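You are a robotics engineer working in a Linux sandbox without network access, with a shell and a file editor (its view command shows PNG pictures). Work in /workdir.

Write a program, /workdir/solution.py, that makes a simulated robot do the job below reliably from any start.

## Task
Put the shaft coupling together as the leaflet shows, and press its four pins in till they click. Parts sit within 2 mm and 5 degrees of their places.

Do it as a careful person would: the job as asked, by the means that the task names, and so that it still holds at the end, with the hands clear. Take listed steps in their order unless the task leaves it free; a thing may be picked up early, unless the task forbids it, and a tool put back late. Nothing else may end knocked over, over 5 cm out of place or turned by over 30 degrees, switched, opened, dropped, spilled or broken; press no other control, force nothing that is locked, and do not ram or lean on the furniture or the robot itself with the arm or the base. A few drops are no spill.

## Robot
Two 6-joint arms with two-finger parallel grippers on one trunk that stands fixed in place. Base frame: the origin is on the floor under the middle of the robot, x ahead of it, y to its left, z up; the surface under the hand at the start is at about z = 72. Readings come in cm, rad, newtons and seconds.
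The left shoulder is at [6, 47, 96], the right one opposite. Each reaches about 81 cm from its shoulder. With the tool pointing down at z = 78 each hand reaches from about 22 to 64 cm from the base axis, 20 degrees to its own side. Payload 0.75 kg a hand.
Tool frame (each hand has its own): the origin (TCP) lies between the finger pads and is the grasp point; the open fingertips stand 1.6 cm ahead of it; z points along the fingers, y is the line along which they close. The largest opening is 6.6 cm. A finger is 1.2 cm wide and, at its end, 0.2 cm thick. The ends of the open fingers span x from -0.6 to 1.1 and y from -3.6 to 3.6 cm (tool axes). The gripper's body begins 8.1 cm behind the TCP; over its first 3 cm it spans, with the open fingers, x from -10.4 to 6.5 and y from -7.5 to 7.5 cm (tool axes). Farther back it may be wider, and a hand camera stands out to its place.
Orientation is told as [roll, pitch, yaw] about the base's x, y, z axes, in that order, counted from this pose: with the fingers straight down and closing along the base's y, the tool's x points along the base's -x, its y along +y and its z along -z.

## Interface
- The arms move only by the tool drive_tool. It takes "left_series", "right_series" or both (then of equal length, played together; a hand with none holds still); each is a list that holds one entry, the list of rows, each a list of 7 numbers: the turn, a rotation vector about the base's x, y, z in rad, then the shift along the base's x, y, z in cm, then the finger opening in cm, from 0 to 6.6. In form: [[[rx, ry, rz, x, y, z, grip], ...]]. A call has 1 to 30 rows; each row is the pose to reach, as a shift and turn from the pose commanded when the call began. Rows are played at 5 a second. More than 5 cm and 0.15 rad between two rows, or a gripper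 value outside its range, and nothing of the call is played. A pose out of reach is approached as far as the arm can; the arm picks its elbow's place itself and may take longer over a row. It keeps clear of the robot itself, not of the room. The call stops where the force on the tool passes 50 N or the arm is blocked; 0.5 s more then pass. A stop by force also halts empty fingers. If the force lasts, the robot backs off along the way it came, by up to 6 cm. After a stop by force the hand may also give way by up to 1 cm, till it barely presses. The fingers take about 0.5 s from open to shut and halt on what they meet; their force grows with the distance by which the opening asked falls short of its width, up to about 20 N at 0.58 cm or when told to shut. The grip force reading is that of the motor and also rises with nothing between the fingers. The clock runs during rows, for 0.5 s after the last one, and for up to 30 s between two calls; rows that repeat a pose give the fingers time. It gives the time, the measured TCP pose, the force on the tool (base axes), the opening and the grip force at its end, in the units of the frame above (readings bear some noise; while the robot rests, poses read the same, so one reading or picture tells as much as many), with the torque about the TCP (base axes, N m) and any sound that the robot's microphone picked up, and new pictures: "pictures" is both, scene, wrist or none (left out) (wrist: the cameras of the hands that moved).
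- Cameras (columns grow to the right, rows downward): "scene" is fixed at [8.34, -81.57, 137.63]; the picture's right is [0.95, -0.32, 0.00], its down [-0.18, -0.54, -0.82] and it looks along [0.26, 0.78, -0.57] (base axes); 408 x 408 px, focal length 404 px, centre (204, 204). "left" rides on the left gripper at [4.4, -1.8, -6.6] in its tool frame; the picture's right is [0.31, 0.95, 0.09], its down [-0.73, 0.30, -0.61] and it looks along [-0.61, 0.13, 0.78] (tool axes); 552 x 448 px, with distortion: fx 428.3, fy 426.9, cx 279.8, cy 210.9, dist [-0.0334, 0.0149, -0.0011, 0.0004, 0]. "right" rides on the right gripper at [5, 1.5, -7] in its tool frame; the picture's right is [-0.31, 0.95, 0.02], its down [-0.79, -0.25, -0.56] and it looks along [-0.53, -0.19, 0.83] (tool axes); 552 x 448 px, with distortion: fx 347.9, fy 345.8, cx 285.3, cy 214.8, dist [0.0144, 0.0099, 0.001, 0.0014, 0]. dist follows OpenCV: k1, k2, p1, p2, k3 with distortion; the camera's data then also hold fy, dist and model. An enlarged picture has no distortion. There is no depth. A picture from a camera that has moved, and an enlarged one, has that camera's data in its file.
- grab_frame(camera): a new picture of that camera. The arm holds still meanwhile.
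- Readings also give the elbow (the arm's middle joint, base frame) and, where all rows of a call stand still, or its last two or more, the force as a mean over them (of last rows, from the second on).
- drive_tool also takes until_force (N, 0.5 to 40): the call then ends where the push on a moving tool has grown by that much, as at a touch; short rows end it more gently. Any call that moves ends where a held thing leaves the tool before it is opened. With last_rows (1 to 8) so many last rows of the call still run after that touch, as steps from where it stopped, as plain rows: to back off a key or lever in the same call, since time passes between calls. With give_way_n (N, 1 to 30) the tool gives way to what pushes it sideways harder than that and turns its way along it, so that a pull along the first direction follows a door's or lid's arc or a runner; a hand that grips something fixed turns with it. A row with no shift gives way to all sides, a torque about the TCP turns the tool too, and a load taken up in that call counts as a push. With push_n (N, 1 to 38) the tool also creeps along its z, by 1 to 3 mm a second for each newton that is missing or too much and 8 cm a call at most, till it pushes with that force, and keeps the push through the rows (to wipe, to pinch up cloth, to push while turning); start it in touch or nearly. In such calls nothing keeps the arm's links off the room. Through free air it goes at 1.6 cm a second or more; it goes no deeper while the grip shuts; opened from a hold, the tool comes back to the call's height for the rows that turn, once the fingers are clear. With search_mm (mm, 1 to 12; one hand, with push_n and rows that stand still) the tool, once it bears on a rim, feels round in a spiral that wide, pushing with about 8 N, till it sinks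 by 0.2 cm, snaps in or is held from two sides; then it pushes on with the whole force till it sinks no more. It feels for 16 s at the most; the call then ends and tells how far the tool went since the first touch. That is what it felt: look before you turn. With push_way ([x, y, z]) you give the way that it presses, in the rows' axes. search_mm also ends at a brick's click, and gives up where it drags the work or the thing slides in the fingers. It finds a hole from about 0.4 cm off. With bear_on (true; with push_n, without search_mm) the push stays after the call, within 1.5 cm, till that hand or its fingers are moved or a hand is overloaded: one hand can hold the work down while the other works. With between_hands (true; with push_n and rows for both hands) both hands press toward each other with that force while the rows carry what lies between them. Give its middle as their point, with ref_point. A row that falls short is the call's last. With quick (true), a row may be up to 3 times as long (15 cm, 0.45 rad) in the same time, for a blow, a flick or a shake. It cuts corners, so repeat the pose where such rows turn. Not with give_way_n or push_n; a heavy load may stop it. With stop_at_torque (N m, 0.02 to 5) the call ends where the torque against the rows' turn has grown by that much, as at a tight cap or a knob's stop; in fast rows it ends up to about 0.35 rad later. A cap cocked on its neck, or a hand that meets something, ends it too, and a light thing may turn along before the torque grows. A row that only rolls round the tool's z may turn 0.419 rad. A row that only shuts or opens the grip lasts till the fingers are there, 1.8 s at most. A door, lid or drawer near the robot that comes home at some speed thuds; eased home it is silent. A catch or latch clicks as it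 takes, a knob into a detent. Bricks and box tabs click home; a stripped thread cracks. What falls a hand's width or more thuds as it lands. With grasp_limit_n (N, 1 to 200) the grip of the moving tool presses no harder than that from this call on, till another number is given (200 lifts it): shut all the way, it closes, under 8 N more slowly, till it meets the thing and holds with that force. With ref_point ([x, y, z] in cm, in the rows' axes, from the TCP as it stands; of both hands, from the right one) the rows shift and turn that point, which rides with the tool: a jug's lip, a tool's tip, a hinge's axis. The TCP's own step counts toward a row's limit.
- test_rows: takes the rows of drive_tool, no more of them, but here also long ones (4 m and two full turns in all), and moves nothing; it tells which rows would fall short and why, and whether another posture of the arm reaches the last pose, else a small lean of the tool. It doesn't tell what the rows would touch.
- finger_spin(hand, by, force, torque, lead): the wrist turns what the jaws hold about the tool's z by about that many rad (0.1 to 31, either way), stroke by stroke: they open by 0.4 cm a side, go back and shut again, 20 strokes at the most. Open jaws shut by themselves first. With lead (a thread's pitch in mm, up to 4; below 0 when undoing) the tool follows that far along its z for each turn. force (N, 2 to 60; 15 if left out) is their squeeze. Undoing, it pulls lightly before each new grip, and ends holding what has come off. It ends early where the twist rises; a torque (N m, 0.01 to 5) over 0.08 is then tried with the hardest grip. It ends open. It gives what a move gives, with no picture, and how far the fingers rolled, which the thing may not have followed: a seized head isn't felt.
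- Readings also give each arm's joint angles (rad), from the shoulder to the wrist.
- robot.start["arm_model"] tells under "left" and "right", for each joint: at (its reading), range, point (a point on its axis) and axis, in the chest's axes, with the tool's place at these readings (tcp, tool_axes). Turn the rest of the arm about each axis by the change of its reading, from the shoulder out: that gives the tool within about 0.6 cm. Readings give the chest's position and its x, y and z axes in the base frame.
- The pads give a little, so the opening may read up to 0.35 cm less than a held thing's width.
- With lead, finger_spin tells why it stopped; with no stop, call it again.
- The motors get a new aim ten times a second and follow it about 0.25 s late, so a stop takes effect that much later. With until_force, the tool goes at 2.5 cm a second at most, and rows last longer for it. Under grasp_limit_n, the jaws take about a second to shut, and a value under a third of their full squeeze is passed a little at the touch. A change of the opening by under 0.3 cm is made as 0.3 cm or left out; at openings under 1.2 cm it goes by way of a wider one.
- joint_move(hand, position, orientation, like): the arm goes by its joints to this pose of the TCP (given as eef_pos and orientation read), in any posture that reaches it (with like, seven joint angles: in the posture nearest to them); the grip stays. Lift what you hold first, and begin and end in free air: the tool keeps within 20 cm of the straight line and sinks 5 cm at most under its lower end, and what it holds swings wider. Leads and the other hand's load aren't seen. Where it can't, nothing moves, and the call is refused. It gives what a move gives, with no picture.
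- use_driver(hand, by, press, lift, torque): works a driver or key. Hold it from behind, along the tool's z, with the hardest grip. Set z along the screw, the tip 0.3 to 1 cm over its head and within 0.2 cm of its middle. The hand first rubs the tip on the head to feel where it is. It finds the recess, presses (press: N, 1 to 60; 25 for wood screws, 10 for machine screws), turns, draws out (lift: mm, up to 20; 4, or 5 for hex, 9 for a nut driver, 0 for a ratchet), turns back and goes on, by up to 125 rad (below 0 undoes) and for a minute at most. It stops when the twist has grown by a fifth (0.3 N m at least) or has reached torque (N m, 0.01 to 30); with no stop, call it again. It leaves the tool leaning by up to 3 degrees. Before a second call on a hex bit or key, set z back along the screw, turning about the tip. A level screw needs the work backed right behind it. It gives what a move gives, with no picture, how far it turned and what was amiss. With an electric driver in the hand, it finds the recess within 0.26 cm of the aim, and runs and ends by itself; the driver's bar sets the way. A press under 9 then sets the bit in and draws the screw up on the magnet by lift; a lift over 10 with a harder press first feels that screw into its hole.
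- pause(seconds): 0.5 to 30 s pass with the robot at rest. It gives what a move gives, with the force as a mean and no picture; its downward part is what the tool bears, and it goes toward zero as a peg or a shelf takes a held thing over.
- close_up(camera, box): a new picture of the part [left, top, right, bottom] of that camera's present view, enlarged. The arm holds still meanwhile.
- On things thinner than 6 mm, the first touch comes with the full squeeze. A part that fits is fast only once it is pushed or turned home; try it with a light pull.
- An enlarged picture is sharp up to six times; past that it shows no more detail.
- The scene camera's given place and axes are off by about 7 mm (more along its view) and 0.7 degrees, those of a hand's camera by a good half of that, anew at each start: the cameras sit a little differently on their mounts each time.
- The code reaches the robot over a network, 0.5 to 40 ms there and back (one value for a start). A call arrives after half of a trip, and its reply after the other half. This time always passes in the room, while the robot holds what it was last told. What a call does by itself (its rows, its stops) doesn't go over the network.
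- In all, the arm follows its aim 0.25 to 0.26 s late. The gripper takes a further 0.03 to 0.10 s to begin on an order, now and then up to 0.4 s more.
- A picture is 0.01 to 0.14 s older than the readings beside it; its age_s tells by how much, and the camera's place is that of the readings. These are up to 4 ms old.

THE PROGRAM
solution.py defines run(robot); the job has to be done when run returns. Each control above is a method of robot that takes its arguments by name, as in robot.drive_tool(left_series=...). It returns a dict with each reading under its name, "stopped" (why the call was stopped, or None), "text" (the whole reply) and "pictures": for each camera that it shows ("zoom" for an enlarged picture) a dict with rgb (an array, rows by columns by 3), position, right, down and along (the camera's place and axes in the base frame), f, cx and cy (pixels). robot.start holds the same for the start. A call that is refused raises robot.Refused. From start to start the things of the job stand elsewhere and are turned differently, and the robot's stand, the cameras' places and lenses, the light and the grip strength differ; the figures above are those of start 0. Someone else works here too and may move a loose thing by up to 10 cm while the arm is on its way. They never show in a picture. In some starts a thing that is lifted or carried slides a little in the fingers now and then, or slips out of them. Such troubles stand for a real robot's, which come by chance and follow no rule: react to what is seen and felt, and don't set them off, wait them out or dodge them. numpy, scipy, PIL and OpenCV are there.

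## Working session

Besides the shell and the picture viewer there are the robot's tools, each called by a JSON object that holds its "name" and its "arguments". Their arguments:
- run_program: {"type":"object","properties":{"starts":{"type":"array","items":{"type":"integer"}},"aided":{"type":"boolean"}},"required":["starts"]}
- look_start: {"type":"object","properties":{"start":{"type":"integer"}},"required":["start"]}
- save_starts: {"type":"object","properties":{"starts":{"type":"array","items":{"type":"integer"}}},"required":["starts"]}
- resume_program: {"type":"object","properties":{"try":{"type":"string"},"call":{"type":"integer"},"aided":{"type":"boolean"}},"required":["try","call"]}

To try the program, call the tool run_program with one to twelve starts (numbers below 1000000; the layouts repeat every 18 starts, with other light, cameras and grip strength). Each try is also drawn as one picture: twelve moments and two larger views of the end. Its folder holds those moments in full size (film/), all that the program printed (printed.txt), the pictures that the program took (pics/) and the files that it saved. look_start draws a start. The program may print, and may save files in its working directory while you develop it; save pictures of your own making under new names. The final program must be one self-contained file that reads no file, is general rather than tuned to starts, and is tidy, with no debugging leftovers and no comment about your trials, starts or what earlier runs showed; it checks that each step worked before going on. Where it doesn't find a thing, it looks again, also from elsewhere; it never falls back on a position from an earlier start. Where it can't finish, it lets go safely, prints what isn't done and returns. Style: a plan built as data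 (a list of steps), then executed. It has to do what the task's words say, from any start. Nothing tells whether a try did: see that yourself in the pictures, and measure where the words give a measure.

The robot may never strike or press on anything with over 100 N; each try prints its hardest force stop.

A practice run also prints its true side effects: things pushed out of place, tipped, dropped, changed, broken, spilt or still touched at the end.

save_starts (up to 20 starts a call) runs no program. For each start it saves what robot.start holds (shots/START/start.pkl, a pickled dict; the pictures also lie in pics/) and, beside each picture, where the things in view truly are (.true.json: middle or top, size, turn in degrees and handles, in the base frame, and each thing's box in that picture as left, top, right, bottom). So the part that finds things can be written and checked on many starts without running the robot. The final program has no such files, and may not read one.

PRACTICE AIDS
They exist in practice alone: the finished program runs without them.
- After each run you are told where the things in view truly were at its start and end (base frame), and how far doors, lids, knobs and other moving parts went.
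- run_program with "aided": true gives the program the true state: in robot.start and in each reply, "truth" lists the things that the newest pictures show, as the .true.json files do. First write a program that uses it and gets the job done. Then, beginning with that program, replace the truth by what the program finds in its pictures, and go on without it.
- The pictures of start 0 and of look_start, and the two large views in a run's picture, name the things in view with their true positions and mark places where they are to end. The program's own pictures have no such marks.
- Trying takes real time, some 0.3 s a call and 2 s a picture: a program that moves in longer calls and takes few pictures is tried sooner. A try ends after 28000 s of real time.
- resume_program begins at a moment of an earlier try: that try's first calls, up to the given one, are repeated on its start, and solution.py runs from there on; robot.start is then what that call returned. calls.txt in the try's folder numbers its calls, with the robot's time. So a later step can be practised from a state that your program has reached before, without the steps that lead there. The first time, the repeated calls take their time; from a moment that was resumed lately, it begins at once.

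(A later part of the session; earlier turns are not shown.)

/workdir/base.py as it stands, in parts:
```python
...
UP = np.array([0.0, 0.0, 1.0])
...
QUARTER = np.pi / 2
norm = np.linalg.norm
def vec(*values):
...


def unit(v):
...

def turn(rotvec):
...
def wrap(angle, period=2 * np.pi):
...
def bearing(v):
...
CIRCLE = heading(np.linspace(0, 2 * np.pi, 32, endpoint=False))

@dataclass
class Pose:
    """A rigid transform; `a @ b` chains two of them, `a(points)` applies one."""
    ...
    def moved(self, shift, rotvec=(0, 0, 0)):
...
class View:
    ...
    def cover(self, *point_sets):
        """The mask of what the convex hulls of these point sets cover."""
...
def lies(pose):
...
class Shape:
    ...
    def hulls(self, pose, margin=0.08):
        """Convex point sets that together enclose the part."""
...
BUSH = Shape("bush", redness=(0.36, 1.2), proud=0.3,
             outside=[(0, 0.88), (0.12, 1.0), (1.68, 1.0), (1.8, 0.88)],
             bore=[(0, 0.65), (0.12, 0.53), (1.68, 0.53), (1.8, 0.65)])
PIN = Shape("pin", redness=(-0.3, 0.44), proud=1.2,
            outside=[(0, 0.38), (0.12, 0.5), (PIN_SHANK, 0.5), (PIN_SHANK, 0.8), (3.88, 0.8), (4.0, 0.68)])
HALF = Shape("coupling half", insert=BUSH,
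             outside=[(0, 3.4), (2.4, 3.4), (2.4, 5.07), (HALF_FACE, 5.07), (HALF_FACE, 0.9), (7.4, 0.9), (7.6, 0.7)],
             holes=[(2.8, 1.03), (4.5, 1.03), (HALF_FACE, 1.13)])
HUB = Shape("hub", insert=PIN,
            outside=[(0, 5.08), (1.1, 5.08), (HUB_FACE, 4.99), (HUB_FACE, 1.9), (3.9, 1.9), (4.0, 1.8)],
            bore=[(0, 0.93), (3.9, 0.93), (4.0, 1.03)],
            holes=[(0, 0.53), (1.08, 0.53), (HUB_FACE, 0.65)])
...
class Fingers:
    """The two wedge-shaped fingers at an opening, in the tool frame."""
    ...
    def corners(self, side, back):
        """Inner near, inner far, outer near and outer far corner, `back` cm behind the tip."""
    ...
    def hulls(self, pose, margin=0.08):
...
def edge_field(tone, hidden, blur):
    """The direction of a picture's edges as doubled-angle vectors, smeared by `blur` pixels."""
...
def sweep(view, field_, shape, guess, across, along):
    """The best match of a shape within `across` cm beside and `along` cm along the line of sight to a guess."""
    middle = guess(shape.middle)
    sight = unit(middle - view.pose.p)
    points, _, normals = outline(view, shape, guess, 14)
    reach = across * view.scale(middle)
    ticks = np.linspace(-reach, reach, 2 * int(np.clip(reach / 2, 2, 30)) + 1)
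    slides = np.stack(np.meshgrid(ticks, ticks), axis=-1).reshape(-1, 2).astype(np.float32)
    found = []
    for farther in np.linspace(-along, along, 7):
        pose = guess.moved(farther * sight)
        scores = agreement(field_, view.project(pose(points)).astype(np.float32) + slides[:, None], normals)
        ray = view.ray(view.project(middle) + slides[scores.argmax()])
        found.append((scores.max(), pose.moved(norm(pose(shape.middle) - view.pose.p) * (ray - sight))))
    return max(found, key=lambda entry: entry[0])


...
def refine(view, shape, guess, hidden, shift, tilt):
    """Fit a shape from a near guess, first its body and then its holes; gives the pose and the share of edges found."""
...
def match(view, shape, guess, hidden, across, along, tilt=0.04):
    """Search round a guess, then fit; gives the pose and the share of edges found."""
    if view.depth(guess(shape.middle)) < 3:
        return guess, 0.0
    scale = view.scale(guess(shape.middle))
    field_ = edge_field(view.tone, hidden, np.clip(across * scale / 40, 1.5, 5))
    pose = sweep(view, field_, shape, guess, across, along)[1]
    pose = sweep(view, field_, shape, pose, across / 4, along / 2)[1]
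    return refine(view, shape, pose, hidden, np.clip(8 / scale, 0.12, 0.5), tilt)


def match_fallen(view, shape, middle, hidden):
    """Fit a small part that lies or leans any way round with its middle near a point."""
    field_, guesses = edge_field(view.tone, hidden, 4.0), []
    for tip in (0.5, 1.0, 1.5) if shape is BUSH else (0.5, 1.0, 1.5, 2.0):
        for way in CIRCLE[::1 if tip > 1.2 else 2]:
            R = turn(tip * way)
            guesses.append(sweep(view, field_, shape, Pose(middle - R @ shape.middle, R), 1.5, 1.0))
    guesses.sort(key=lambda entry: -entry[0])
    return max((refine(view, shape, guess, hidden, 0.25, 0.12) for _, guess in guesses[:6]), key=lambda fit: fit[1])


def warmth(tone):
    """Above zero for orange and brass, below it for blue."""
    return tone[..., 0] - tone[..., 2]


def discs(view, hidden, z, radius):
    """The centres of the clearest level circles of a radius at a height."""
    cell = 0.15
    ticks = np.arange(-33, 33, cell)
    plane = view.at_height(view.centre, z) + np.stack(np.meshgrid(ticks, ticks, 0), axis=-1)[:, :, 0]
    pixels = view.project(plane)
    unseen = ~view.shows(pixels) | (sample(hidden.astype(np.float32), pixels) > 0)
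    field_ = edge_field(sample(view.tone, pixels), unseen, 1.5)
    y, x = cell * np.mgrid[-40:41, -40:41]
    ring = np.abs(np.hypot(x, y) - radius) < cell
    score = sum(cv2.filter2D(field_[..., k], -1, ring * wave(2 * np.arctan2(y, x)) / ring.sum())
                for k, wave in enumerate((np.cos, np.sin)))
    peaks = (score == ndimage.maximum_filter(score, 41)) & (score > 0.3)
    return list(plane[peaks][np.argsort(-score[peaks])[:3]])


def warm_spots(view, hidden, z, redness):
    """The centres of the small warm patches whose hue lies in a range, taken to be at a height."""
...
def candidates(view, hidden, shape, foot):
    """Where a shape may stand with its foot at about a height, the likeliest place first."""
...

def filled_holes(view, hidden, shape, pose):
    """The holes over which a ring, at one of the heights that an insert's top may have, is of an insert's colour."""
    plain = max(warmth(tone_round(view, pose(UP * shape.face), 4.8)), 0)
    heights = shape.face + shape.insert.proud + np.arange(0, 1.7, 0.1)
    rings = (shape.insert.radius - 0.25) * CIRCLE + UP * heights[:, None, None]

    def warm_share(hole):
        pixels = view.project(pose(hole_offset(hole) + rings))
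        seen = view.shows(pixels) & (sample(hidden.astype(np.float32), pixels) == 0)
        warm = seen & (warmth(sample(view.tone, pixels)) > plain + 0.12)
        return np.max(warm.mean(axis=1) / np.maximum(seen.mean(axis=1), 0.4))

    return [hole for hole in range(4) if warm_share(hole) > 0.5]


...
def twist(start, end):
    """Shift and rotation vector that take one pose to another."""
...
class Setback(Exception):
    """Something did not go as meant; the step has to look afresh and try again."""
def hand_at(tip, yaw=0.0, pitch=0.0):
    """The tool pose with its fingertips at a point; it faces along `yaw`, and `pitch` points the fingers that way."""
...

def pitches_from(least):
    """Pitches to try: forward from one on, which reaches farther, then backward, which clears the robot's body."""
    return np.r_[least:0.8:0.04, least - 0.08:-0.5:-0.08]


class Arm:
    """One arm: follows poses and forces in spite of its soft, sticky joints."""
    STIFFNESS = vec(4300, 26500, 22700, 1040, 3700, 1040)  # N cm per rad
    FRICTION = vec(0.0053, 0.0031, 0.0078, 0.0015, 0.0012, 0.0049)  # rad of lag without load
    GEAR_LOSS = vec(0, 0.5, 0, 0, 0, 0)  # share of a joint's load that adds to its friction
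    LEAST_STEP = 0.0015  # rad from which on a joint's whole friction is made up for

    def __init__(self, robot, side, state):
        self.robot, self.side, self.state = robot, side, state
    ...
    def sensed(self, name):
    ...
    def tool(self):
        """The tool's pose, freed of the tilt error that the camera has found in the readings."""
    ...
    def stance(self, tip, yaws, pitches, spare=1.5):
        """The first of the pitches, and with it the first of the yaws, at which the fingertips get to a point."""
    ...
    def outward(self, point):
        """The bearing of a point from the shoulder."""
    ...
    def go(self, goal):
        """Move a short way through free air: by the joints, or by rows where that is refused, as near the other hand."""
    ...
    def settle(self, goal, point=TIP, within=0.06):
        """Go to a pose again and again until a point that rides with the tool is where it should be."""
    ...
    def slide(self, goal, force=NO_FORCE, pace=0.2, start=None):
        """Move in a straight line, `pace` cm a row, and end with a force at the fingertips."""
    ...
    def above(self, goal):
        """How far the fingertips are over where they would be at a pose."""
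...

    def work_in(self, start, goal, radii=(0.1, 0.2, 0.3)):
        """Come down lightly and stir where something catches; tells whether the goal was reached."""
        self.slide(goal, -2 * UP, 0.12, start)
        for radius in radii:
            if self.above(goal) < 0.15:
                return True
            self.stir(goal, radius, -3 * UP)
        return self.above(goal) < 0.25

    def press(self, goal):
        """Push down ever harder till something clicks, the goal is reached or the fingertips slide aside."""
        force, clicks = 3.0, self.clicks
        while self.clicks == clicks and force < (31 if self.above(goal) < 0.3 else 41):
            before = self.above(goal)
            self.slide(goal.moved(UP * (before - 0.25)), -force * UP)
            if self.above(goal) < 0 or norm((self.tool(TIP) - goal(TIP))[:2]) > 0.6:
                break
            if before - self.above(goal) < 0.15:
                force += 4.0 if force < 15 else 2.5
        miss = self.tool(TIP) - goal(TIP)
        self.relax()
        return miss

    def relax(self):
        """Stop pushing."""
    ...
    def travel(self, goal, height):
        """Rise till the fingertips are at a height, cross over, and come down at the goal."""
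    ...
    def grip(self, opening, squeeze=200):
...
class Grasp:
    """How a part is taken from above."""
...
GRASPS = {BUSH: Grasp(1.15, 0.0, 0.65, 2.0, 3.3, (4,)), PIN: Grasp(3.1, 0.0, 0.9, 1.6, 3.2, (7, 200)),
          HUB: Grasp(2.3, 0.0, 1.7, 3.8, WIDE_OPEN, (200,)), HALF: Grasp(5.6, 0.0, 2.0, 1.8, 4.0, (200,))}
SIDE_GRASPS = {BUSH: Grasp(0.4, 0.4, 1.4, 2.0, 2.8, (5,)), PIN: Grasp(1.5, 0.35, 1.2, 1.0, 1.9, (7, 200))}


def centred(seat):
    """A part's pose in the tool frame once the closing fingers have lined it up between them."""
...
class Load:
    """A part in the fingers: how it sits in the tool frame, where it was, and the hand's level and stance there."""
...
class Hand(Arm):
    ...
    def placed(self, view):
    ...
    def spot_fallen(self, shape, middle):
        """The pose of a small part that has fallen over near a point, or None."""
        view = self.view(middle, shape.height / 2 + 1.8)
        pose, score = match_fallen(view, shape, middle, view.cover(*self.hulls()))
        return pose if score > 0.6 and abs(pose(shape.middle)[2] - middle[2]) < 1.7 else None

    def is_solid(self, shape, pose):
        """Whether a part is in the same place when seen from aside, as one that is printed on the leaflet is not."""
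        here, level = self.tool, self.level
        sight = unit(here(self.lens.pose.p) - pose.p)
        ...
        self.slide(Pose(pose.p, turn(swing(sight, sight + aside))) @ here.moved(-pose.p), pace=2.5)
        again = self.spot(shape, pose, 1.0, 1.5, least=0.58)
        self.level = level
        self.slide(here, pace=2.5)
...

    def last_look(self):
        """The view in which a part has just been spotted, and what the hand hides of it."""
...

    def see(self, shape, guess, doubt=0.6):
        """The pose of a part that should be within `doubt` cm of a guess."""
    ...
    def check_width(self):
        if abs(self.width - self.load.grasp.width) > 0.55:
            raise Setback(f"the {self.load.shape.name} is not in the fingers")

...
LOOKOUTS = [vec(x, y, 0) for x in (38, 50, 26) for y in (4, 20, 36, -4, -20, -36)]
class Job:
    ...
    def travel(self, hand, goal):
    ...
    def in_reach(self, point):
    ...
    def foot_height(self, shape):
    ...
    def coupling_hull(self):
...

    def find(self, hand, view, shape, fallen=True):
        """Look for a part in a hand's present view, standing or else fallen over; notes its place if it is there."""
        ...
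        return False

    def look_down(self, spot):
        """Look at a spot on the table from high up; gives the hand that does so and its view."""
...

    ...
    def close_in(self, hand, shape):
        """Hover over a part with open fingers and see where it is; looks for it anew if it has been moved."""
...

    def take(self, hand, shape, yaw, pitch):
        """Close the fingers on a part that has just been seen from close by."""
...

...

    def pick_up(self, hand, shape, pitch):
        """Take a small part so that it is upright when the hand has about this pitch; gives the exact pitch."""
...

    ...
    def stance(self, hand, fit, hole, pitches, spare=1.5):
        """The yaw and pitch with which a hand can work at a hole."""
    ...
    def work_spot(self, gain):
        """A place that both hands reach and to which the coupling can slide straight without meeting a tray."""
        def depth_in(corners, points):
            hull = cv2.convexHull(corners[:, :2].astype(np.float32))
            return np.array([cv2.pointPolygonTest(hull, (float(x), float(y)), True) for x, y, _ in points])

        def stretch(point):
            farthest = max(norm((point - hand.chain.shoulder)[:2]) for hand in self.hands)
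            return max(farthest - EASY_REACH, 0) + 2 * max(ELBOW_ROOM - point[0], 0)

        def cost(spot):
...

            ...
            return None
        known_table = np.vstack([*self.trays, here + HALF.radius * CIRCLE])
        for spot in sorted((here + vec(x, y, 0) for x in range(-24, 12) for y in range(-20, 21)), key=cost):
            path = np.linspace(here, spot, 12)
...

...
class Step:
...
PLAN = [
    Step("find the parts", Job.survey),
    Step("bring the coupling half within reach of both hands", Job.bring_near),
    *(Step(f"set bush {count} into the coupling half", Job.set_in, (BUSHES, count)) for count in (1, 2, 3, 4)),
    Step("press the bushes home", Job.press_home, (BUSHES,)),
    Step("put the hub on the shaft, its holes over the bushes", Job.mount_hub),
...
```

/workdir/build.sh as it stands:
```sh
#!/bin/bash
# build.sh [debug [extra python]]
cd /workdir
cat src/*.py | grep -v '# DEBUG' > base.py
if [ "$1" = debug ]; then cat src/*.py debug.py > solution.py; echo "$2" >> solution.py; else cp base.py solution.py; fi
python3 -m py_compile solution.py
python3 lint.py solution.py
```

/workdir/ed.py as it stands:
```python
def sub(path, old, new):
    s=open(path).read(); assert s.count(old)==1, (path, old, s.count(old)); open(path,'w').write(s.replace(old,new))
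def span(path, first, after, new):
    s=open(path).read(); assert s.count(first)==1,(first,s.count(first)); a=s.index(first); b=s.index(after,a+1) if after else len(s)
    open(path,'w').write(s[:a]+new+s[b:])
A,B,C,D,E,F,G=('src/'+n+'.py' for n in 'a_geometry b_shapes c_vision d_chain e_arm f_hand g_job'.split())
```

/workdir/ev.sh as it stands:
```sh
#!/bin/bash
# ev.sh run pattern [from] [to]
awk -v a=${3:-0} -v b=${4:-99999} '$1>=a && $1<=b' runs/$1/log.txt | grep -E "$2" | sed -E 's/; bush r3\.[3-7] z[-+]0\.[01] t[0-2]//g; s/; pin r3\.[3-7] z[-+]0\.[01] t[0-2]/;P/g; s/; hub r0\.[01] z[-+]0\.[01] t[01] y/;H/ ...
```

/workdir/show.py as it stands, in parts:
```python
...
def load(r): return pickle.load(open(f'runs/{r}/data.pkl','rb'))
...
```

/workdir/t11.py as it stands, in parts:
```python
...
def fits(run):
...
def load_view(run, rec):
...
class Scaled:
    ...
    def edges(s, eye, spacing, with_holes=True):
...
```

```bash
cd /workdir && python3 - <<'E'
from ed import *
# vision
span(C,"def match_fallen(","def discs(",'''def warmth(tone):
    """Above zero for orange and brass, below it for blue."""
    return tone[..., 0] - tone[..., 2]


def match_fallen(view, shape, middle, hidden):
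    """Fit a small part that lies or leans any way round with its middle near a point."""
    def merit(pose, score):
        body = view.cover(*shape.hulls(pose, 0.0)) & ~hidden
        return score * (body & warm).sum() / max((body | warm).sum(), 1)

    field_, warm, guesses = edge_field(view.tone, hidden, 4.0), (warmth(view.tone) > 0.3) & ~hidden, []
    for tip in (0.5, 1.0, 1.5) if shape is BUSH else (0.5, 1.0, 1.5, 2.0):
        for way in CIRCLE[::1 if tip > 1.2 else 2]:
            R = turn(tip * way)
            guesses.append(sweep(view, field_, shape, Pose(middle - R @ shape.middle, R), 1.5, 1.0))
    guesses.sort(key=lambda fit: -merit(*fit))
    return max((refine(view, shape, guess, hidden, 0.25, 0.12) for guess, _ in guesses[:6]), key=lambda fit: merit(*fit))


''')
sub(C,"""        found.append((scores.max(), pose.moved(norm(pose(shape.middle) - view.pose.p) * (ray - sight))))
    return max(found, key=lambda entry: entry[0])""","""        found.append((pose.moved(norm(pose(shape.middle) - view.pose.p) * (ray - sight)), scores.max()))
    return max(found, key=lambda fit: fit[1])""")
sub(C,"across, along)[1]","across, along)[0]")
sub(C,"along / 2)[1]","along / 2)[0]")
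sub(C,"def filled_holes(",'''def roomiest(view, hidden, spots, radius):
    """The one of some spots round which the picture shows the fewest edges."""
    busy = norm(edge_field(view.tone, hidden, 1.5), axis=2) > 0.35
    return min(spots, key=lambda spot: busy[view.cover(spot + radius * CIRCLE)].sum())


def filled_holes(''')
sub(A,"@dataclass\nclass Pose:",'''def depth_in(corners, points):
    """How far points lie inside the hull of some corners, seen from above."""
    hull = cv2.convexHull(corners[:, :2].astype(np.float32))
    return np.array([cv2.pointPolygonTest(hull, (float(x), float(y)), True) for x, y, _ in points])


@dataclass
class Pose:''')
span(G,"        def depth_in(corners, points):","        def stretch(point):","")
# arm
span(E,"def pitches_from(","class Arm:",'''def pitches_from(first):
    """Pitches to try, from one on to both sides: forward reaches farther, backward clears the robot's body."""
    return sorted(np.r_[first:0.8:0.04, first - 0.07:-0.5:-0.07], key=lambda pitch: abs(pitch - first))


''')
sub(E,"    def work_in(",'''    def feel_down(self, goal):
        """Come down in short steps and stop if something is in the way; tells whether the goal was nearly reached."""
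        for rise in np.arange(0, self.above(goal) - 0.1, 0.3)[::-1]:
            self.slide(goal.moved(UP * rise), -UP)
            if self.above(goal) > rise + 0.25:
                break
        self.relax()
        log("felt down", self.above(goal), self.sensed("force"))  # DEBUG
        return self.above(goal) < 0.35

    def work_in(''')
sub(E,"def work_in(self, start, goal, radii=(0.1, 0.2, 0.3)):","def work_in(self, start, goal):")
sub(E,"for radius in radii:","for radius in (0.1, 0.2, 0.3):")
sub(E,"if self.above(goal) < 0 or norm(","if self.above(goal) < 0.04 or norm(")
# hand
sub(F,"""SIDE_GRASPS = {BUSH: Grasp(0.4, 0.4, 1.4, 2.0, 2.8, (5,)), PIN: Grasp(1.5, 0.35, 1.2, 1.0, 1.9, (7, 200))}
""","""SIDE_GRASPS = {BUSH: Grasp(0.4, 0.4, 1.5, 2.0, 2.8, (5,)), PIN: Grasp(1.5, 0.35, 1.9, 1.0, 1.9, (7, 200))}
END_GRASPS = {BUSH: Grasp(0.9, 0.2, 1.5, 1.8, 2.8, (5,)), PIN: Grasp(2.0, 0.35, 1.9, 4.0, 5.2, (7,))}
""")
sub(F,"        if abs(self.width - self.load.grasp.width) > 0.55:","""        if not -0.55 < self.load.grasp.width - self.width < (1.1 if self.load.shape is BUSH else 0.55):""")
sub(F,"""        return pose if score > 0.6 and abs(pose(shape.middle)[2] - middle[2]) < 1.7 else None""",
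"""        end_on = abs(pose.axis @ unit(middle - view.pose.p)) > 0.94
        return pose if score > 0.55 and abs(pose(shape.middle)[2] - middle[2]) < 1.7 and not end_on else None""")
span(F,"        again = self.spot(shape, pose, 1.0, 1.5, least=0.58)","    def last_look",'''        again = self.spot(shape, pose, 2.5, 1.5, least=0.55)
        solid = again is not None and abs(np.cross(again.p - pose.p, sight) @ unit(np.cross(aside, sight))) < 1.3
        log("solid", solid, again and again.p - pose.p)  # DEBUG
        self.level = level
        self.slide(here, pace=2.5)
        return solid

''')
# job
span(G,"    def find(self","    def look_down(",'''    def known_table(self):
        """The corners of the part of the table where the trays and the coupling stand."""
        return np.vstack([*self.trays, self.places[self.top](HALF.radius * CIRCLE)])

    def confirm(self, hand, shape, pose):
        """Note the place of a part that has been spotted, unless it is only a picture; tells whether it is real."""
        real = shape.insert or any(depth_in(tray, [pose.p]) > 0 for tray in self.trays) or hand.is_solid(shape, pose)
        if real:
            self.places[shape] = pose
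        return real

    def find(self, hand, view, shape, fallen=True):
        """Look for a part in a hand's present view, standing or else fallen over; notes its place if it is there."""
        foot = self.foot_height(shape)
        hidden = hand.placed(view).cover(*hand.hulls(0.3), *(self.coupling_hull() if shape.redness else []))
        for guess in list(filter(self.in_reach, candidates(view, hidden, shape, foot)))[:4]:
            level = hand.level
            pose = hand.spot(shape, Pose(guess), 1.2, 2.5, least=0.68 if shape.redness else 0.5)
            if pose and self.in_reach(pose.p) and abs(pose.p[2] - foot) < self.table_doubt:
                if self.confirm(hand, shape, pose):
                    return True
            hand.level = level
        if shape.redness and fallen:
            spots = filter(self.in_reach, warm_spots(view, hidden, foot + 1.0, shape.redness))
            for middle in [spot for spot in spots if depth_in(self.known_table(), [spot]) > -8][:3]:
                pose = hand.spot_fallen(shape, middle)
                if pose and self.confirm(hand, shape, pose):
                    return True
        return False

''')
sub(G,"        known_table = np.vstack([*self.trays, here + HALF.radius * CIRCLE])\n","        known_table = self.known_table()\n")
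span(G,"    def take(self","    def pick_up(",'''    def straddle(self, hand, shape, grasp, yaw, pitch):
        """Lower the open fingers round a part that has just been seen from close by; tells whether they got down."""
        def at(rise):
            return hand_at(self.places[shape](UP * grasp.height) + UP * (rise - grasp.sink), yaw, pitch)

        if norm(twist(hand.tool, at(0))[3:]) > 0.15:
            self.travel(hand, at(hand.above(at(0))))
        hand.slide(at(grasp.cover + 2.5), pace=2.0)
        hand.go(at(grasp.cover + 0.8))
        self.places[shape] = hand.see(shape, self.places[shape], 1.0)
        hand.grip(grasp.opening)
        hand.go(at(grasp.cover + 0.4))
        hand.settle(at(grasp.cover if grasp.sink else 0), within=0.1)
        return not grasp.sink or hand.feel_down(at(0))

    def pull_free(self, hand, shape):
        """Pinch a lying part by its ends and lay it where there is room for the fingers beside it."""
        pose = self.close_in(hand, shape)
        middle, view = pose(UP * shape.height / 2), hand.view()
        spot = roomiest(view, view.cover(*hand.hulls(0.3), *shape.hulls(pose, 0.2)), middle + 2.5 * CIRCLE, 2.8)
        yaw = hand.outward(middle) + wrap(bearing(pose.axis) + QUARTER - hand.outward(middle), np.pi)
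        self.straddle(hand, shape, END_GRASPS[shape], *hand.stance(middle, [yaw], pitches_from(0)))
        hand.grip(0, END_GRASPS[shape].squeezes[0])
        log("pinched", hand.width, spot - middle)  # DEBUG
        hand.slide(hand.tool.moved(spot - middle + 0.15 * UP), pace=0.4)
        hand.grip(END_GRASPS[shape].opening)
        hand.slide(hand.tool.moved(UP * 3), pace=0.5)
        self.places[shape] = pose.moved(spot - middle)

    def take(self, hand, shape, yaw, pitch):
        """Close the fingers on a part that has just been seen from close by."""
        grasp = (SIDE_GRASPS if lies(self.places[shape]) else GRASPS)[shape]
        if not self.straddle(hand, shape, grasp, yaw, pitch):
            self.pull_free(hand, shape)
            raise Setback(f"the {shape.name} lay too close to something")
        pose = self.places[shape]
        hand.load = Load(shape, grasp, centred(hand.tool.inverse @ pose), pose, hand.level, (yaw, pitch))
        for squeeze in grasp.squeezes:
            hand.grip(0, squeeze)
        log("took", shape.name, hand.width, hand.load.seat.p, hand.load.seat.axis)  # DEBUG
        hand.check_width()

''')
E
./build.sh debug; cat > t21.py <<'E'
from t11 import *
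import time
def log(*a,**k): pass
SH={s.name:s for s in (HALF,HUB,BUSH,PIN)}
from mont import mont
ims=[]
for run in sys.argv[1:]:
    L={int(l.split()[0]):l for l in open(f'runs/{run}/log.txt') if ' fallen ' in l}
    n=0
    for rec in fits(run):
        if rec[1]!='fallen': continue
        l=L[rec[0]]; sh=SH[rec[2]]
        off=vec(*map(float,l.split('off [')[1].split(']')[0].split()))
        middle=Pose(rec[7],rec[8])(sh.middle)-off
        if middle[0]>52: continue
        n+=1
        if n>9: break
        v=load_view(run,rec); hid=v.cover(*Fingers(rec[11]).hulls(Pose(rec[9],rec[10])))
        p,s=match_fallen(v,sh,middle,hid)
        print(run,rec[0],sh.name,l.split()[3],'->',round(s,2),p(sh.middle)-middle,p.axis)
E
export OMP_NUM_THREADS=1; python3 t21.py 051_start142 050_start129 039_start105
```

```text
051_start142 670 pin 0.53 -> 0.62 [ 0.06 -0.12 -0.14] [ 0.57 -0.8   0.15]
051_start142 675 pin 0.36 -> 0.63 [-0.   -0.03  0.03] [ 0.57 -0.8   0.17]
051_start142 680 pin 0.33 -> 0.68 [ 0.1  -0.18 -0.32] [ 0.57 -0.81  0.15]
051_start142 688 pin 0.32 -> 0.63 [0.02 0.   0.15] [ 0.58 -0.8   0.16]
051_start142 697 pin 0.52 -> 0.68 [ 0.12 -0.18 -0.34] [ 0.58 -0.8   0.11]
051_start142 716 pin 0.63 -> 0.63 [0.12 0.   0.07] [ 0.58 -0.81  0.13]
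051_start142 755 pin 0.33 -> 0.64 [ 0.06 -0.15 -0.11] [ 0.58 -0.81  0.14]
051_start142 764 pin 0.36 -> 0.69 [ 0.11 -0.19 -0.32] [ 0.58 -0.8   0.15]
051_start142 772 pin 0.53 -> 0.67 [ 0.14 -0.18 -0.39] [ 0.58 -0.81  0.11]
050_start129 79 pin 0.69 -> 0.69 [ 0.147 -0.262 -0.518] [ 0.444 -0.765 -0.467]
050_start129 127 pin 0.72 -> 0.72 [ 0.163 -0.21  -0.608] [ 0.441 -0.777 -0.449]
050_start129 258 pin 0.75 -> 0.74 [ 1.429 -0.88  -1.875] [-0.536  0.325  0.779]
050_start129 259 pin 0.73 -> 0.73 [ 1.896 -1.562 -2.855] [-0.488  0.39   0.781]
050_start129 265 pin 0.75 -> 0.75 [ 0.22   0.    -0.527] [ 0.995 -0.004  0.099]
050_start129 283 pin 0.87 -> 0.88 [ 1.188 -0.389 -0.316] [-0.817  0.312  0.485]
050_start129 296 pin 0.76 -> 0.76 [ 1.229 -0.659 -1.968] [-0.515  0.275  0.812]
050_start129 304 pin 0.66 -> 0.66 [ 0.23  -0.184 -0.317] [ 0.995 -0.025  0.099]Traceback (most recent call last):
  File "/workdir/t21.py", line 18, in <module>
    v=load_view(run,rec); hid=v.cover(*Fingers(rec[11]).hulls(Pose(rec[9],rec[10])))
  File "/workdir/t11.py", line 24, in load_view
    f=pic_of(run,rec[0]); d=json.load(open(f[:-4]+'.json')); d['rgb']=np.array(Image.open(f).convert('RGB'))
  File "/workdir/t11.py", line 19, in pic_of
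    calls=[n for n,name,k,r in _c(run) if name in ('close_up','grab_frame')]
                               ~~^^^^^
  File "/workdir/cl.py", line 5, in calls
    with open(f"runs/{run}/calls.pkl", "rb") as f:
         ~~~~^^^^^^^^^^^^^^^^^^^^^^^^^^^^^^^
FileNotFoundError: [Errno 2] No such file or directory: 'runs/039_start105/calls.pkl'
```

```bash
cd /workdir && python3 - <<'E'
from ed import *
sub(G,"""        pose = self.close_in(hand, shape)
        middle, view""","""        pose = self.close_in(hand, shape)
        if not lies(pose):
            return
        middle, view""")
E
cat > x7.py <<'E'
def adopt(job):
    for h in job.hands: h.go(h.tool)
    T = {}
    for spot in LOOKOUTS[:6]:
        hand, view = job.look_down(spot)
        for t in job.robot.grab_frame(camera=hand.side)["truth"]: T[t["name"]] = vec(*t["centre"])
    c = T["coupling hub"]
    job.table, job.table_doubt, job.top = c[2] - 6.85, 1.3, HUB
    job.trays = [T[n] + 8 * CIRCLE for n in ("coupling pin tray", "coupling bush tray")]
    job.places[PIN] = Pose(vec(*T["coupling pin tray"][:2], job.table + 0.4)); job.places[HUB] = Pose(c - 2 * UP); job.places[HALF] = Pose(c - 6.85 * UP)
    for h in job.hands:
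        job.close_in(h, HUB); h.level_doubt = 0.065
    return True
PLAN[:] = [Step("adopt", adopt)] + PLAN[11:]
ATTEMPTS = 6
E
./build.sh debug "$(cat x7.py)"
```

```text
(no output)
```

{"name": "resume_program", "arguments": {"try": "051_start142", "call": 640, "aided": true}}

```text
start 142: the program ran to its end; ended at 1068 s after 381 calls; force stops 0; side effects: none; picture: runs/052_start142/film.png
truly, at the start (base frame, cm): coupling half middle [38.0, -3.9, 76.1], turned -147.0 degrees; coupling hub middle [42.5, 22.5, 74.6], turned 55.0 degrees; rubber bush middle [28.7, 31.5, 73.5], turned 39.0 degrees; rubber bush middle [31.0, 26.2, 73.5], turned 36.0 degrees; rubber bush middle [29.6, 18.4, 73.5], turned 157.0 degrees; rubber bush middle [29.5, 13.3, 73.5], turned 157.0 degrees; coupling pin middle [27.3, -27.8, 74.6], turned 11.0 degrees; coupling pin middle [29.7, -32.4, 74.6], turned 103.0 degrees; coupling pin middle [36.2, -28.1, 74.6], turned 142.0 degrees; coupling pin middle [37.0, -36.7, 74.6], turned -88.0 degrees; flapped carton near flap middle [58.4, 3.5, 82.6], turned to 178.3 degrees (shut 0.0, open 186.0); coupling bush tray middle [35.5, 22.6, 72.9], turned -94.0 degrees; coupling pin tray middle [33.9, -30.6, 73.2], turned -88.0 degrees; steel sleeve middle [65.4, 22.6, 78.8], turned 94.0 degrees; steel sleeve middle [65.2, 25.8, 78.9], turned 40.0 degrees; steel sleeve middle [61.8, 29.2, 77.3], turned -87.0 degrees
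truly, at the end (base frame, cm): coupling half middle [35.2, -1.3, 76.1], turned -147.0 degrees; coupling hub middle [35.2, -1.3, 79.1], turned 33.0 degrees; coupling pin middle [31.8, -0.5, 77.5], turned -27.0 degrees; coupling pin middle [34.5, -4.7, 77.5], turned -37.0 degrees; coupling pin middle [38.7, -2.0, 77.5], turned 119.0 degrees; coupling pin middle [36.0, 2.1, 77.5], turned -46.0 degrees; coupling pin tray middle [33.9, -30.6, 73.2], turned -88.0 degrees; coupling bush tray middle [35.5, 22.6, 72.9], turned -94.0 degrees; steel sleeve middle [61.0, 35.7, 79.2], turned 94.0 degrees; steel sleeve middle [63.0, 33.9, 79.8], turned 40.0 degrees; shaft coupling leaflet middle [63.6, -29.8, 85.5], turned -84.0 degrees; steel sleeve middle [57.0, 68.9, 94.8], turned 69.0 degrees; steel sleeve middle [61.3, 65.4, 93.4], turned -31.0 degrees; steel sleeve middle [66.3, 29.0, 81.3], turned -125.0 degrees; steel sleeve middle [65.8, 29.9, 79.1], turned 12.0 degrees; steel sleeve middle [62.9, 26.6, 76.1], turned 4.0 degrees
truly, parts that move: flapped carton near flap turns from 0 (shut) to 186 (open) degrees: 178.3 at the start, 178.3 to 178.3 on the way, 178.3 at the end; flapped carton right flap turns from 0 (shut) to 178 (open) degrees: 165.2 at the start, 165.2 to 165.2 on the way, 165.2 at the end
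set pin 4 into the hub: the pin lay too close to something
The coupling is put together.
clicks 4 time 1067.5
T half[35.2, -1.3, 76.1]/-147/0; hub r0.0 z-0.1 t0 y0; bush r3.5 z-0.1 t0; bush r3.5 z-0.1 t0; bush r3.5 z-0.1 t0; bush r3.6 z-0.1 t0; pin r3.5 z-0.1 t0; pin r3.5 z-0.1 t0; pin r3.6 z-0.1 t0; pin r3.5 z-0.1 t0
calls 379 real 489 cpu 22
```

```bash
cd /workdir && ./ev.sh 052_start142 "felt|pinched|took|solid" | cut -c1-120; ./build.sh debug
```

```text
137 felt down 1.55 [-0.30 -0.90 5.50]
161 felt down -0.09 [-1.10 -0.50 -0.20]
162 pinched 4.00 [2.08 1.39 0.]
231 felt down -0.02 [0.50 0.50 2.20]
233 took pin 0.89 [1.65 0. 1.27] [-1. 0. -0.02]
252 took pin 1.48 [-0.15 0. 4.7] [0.13 -0. -0.99]
```

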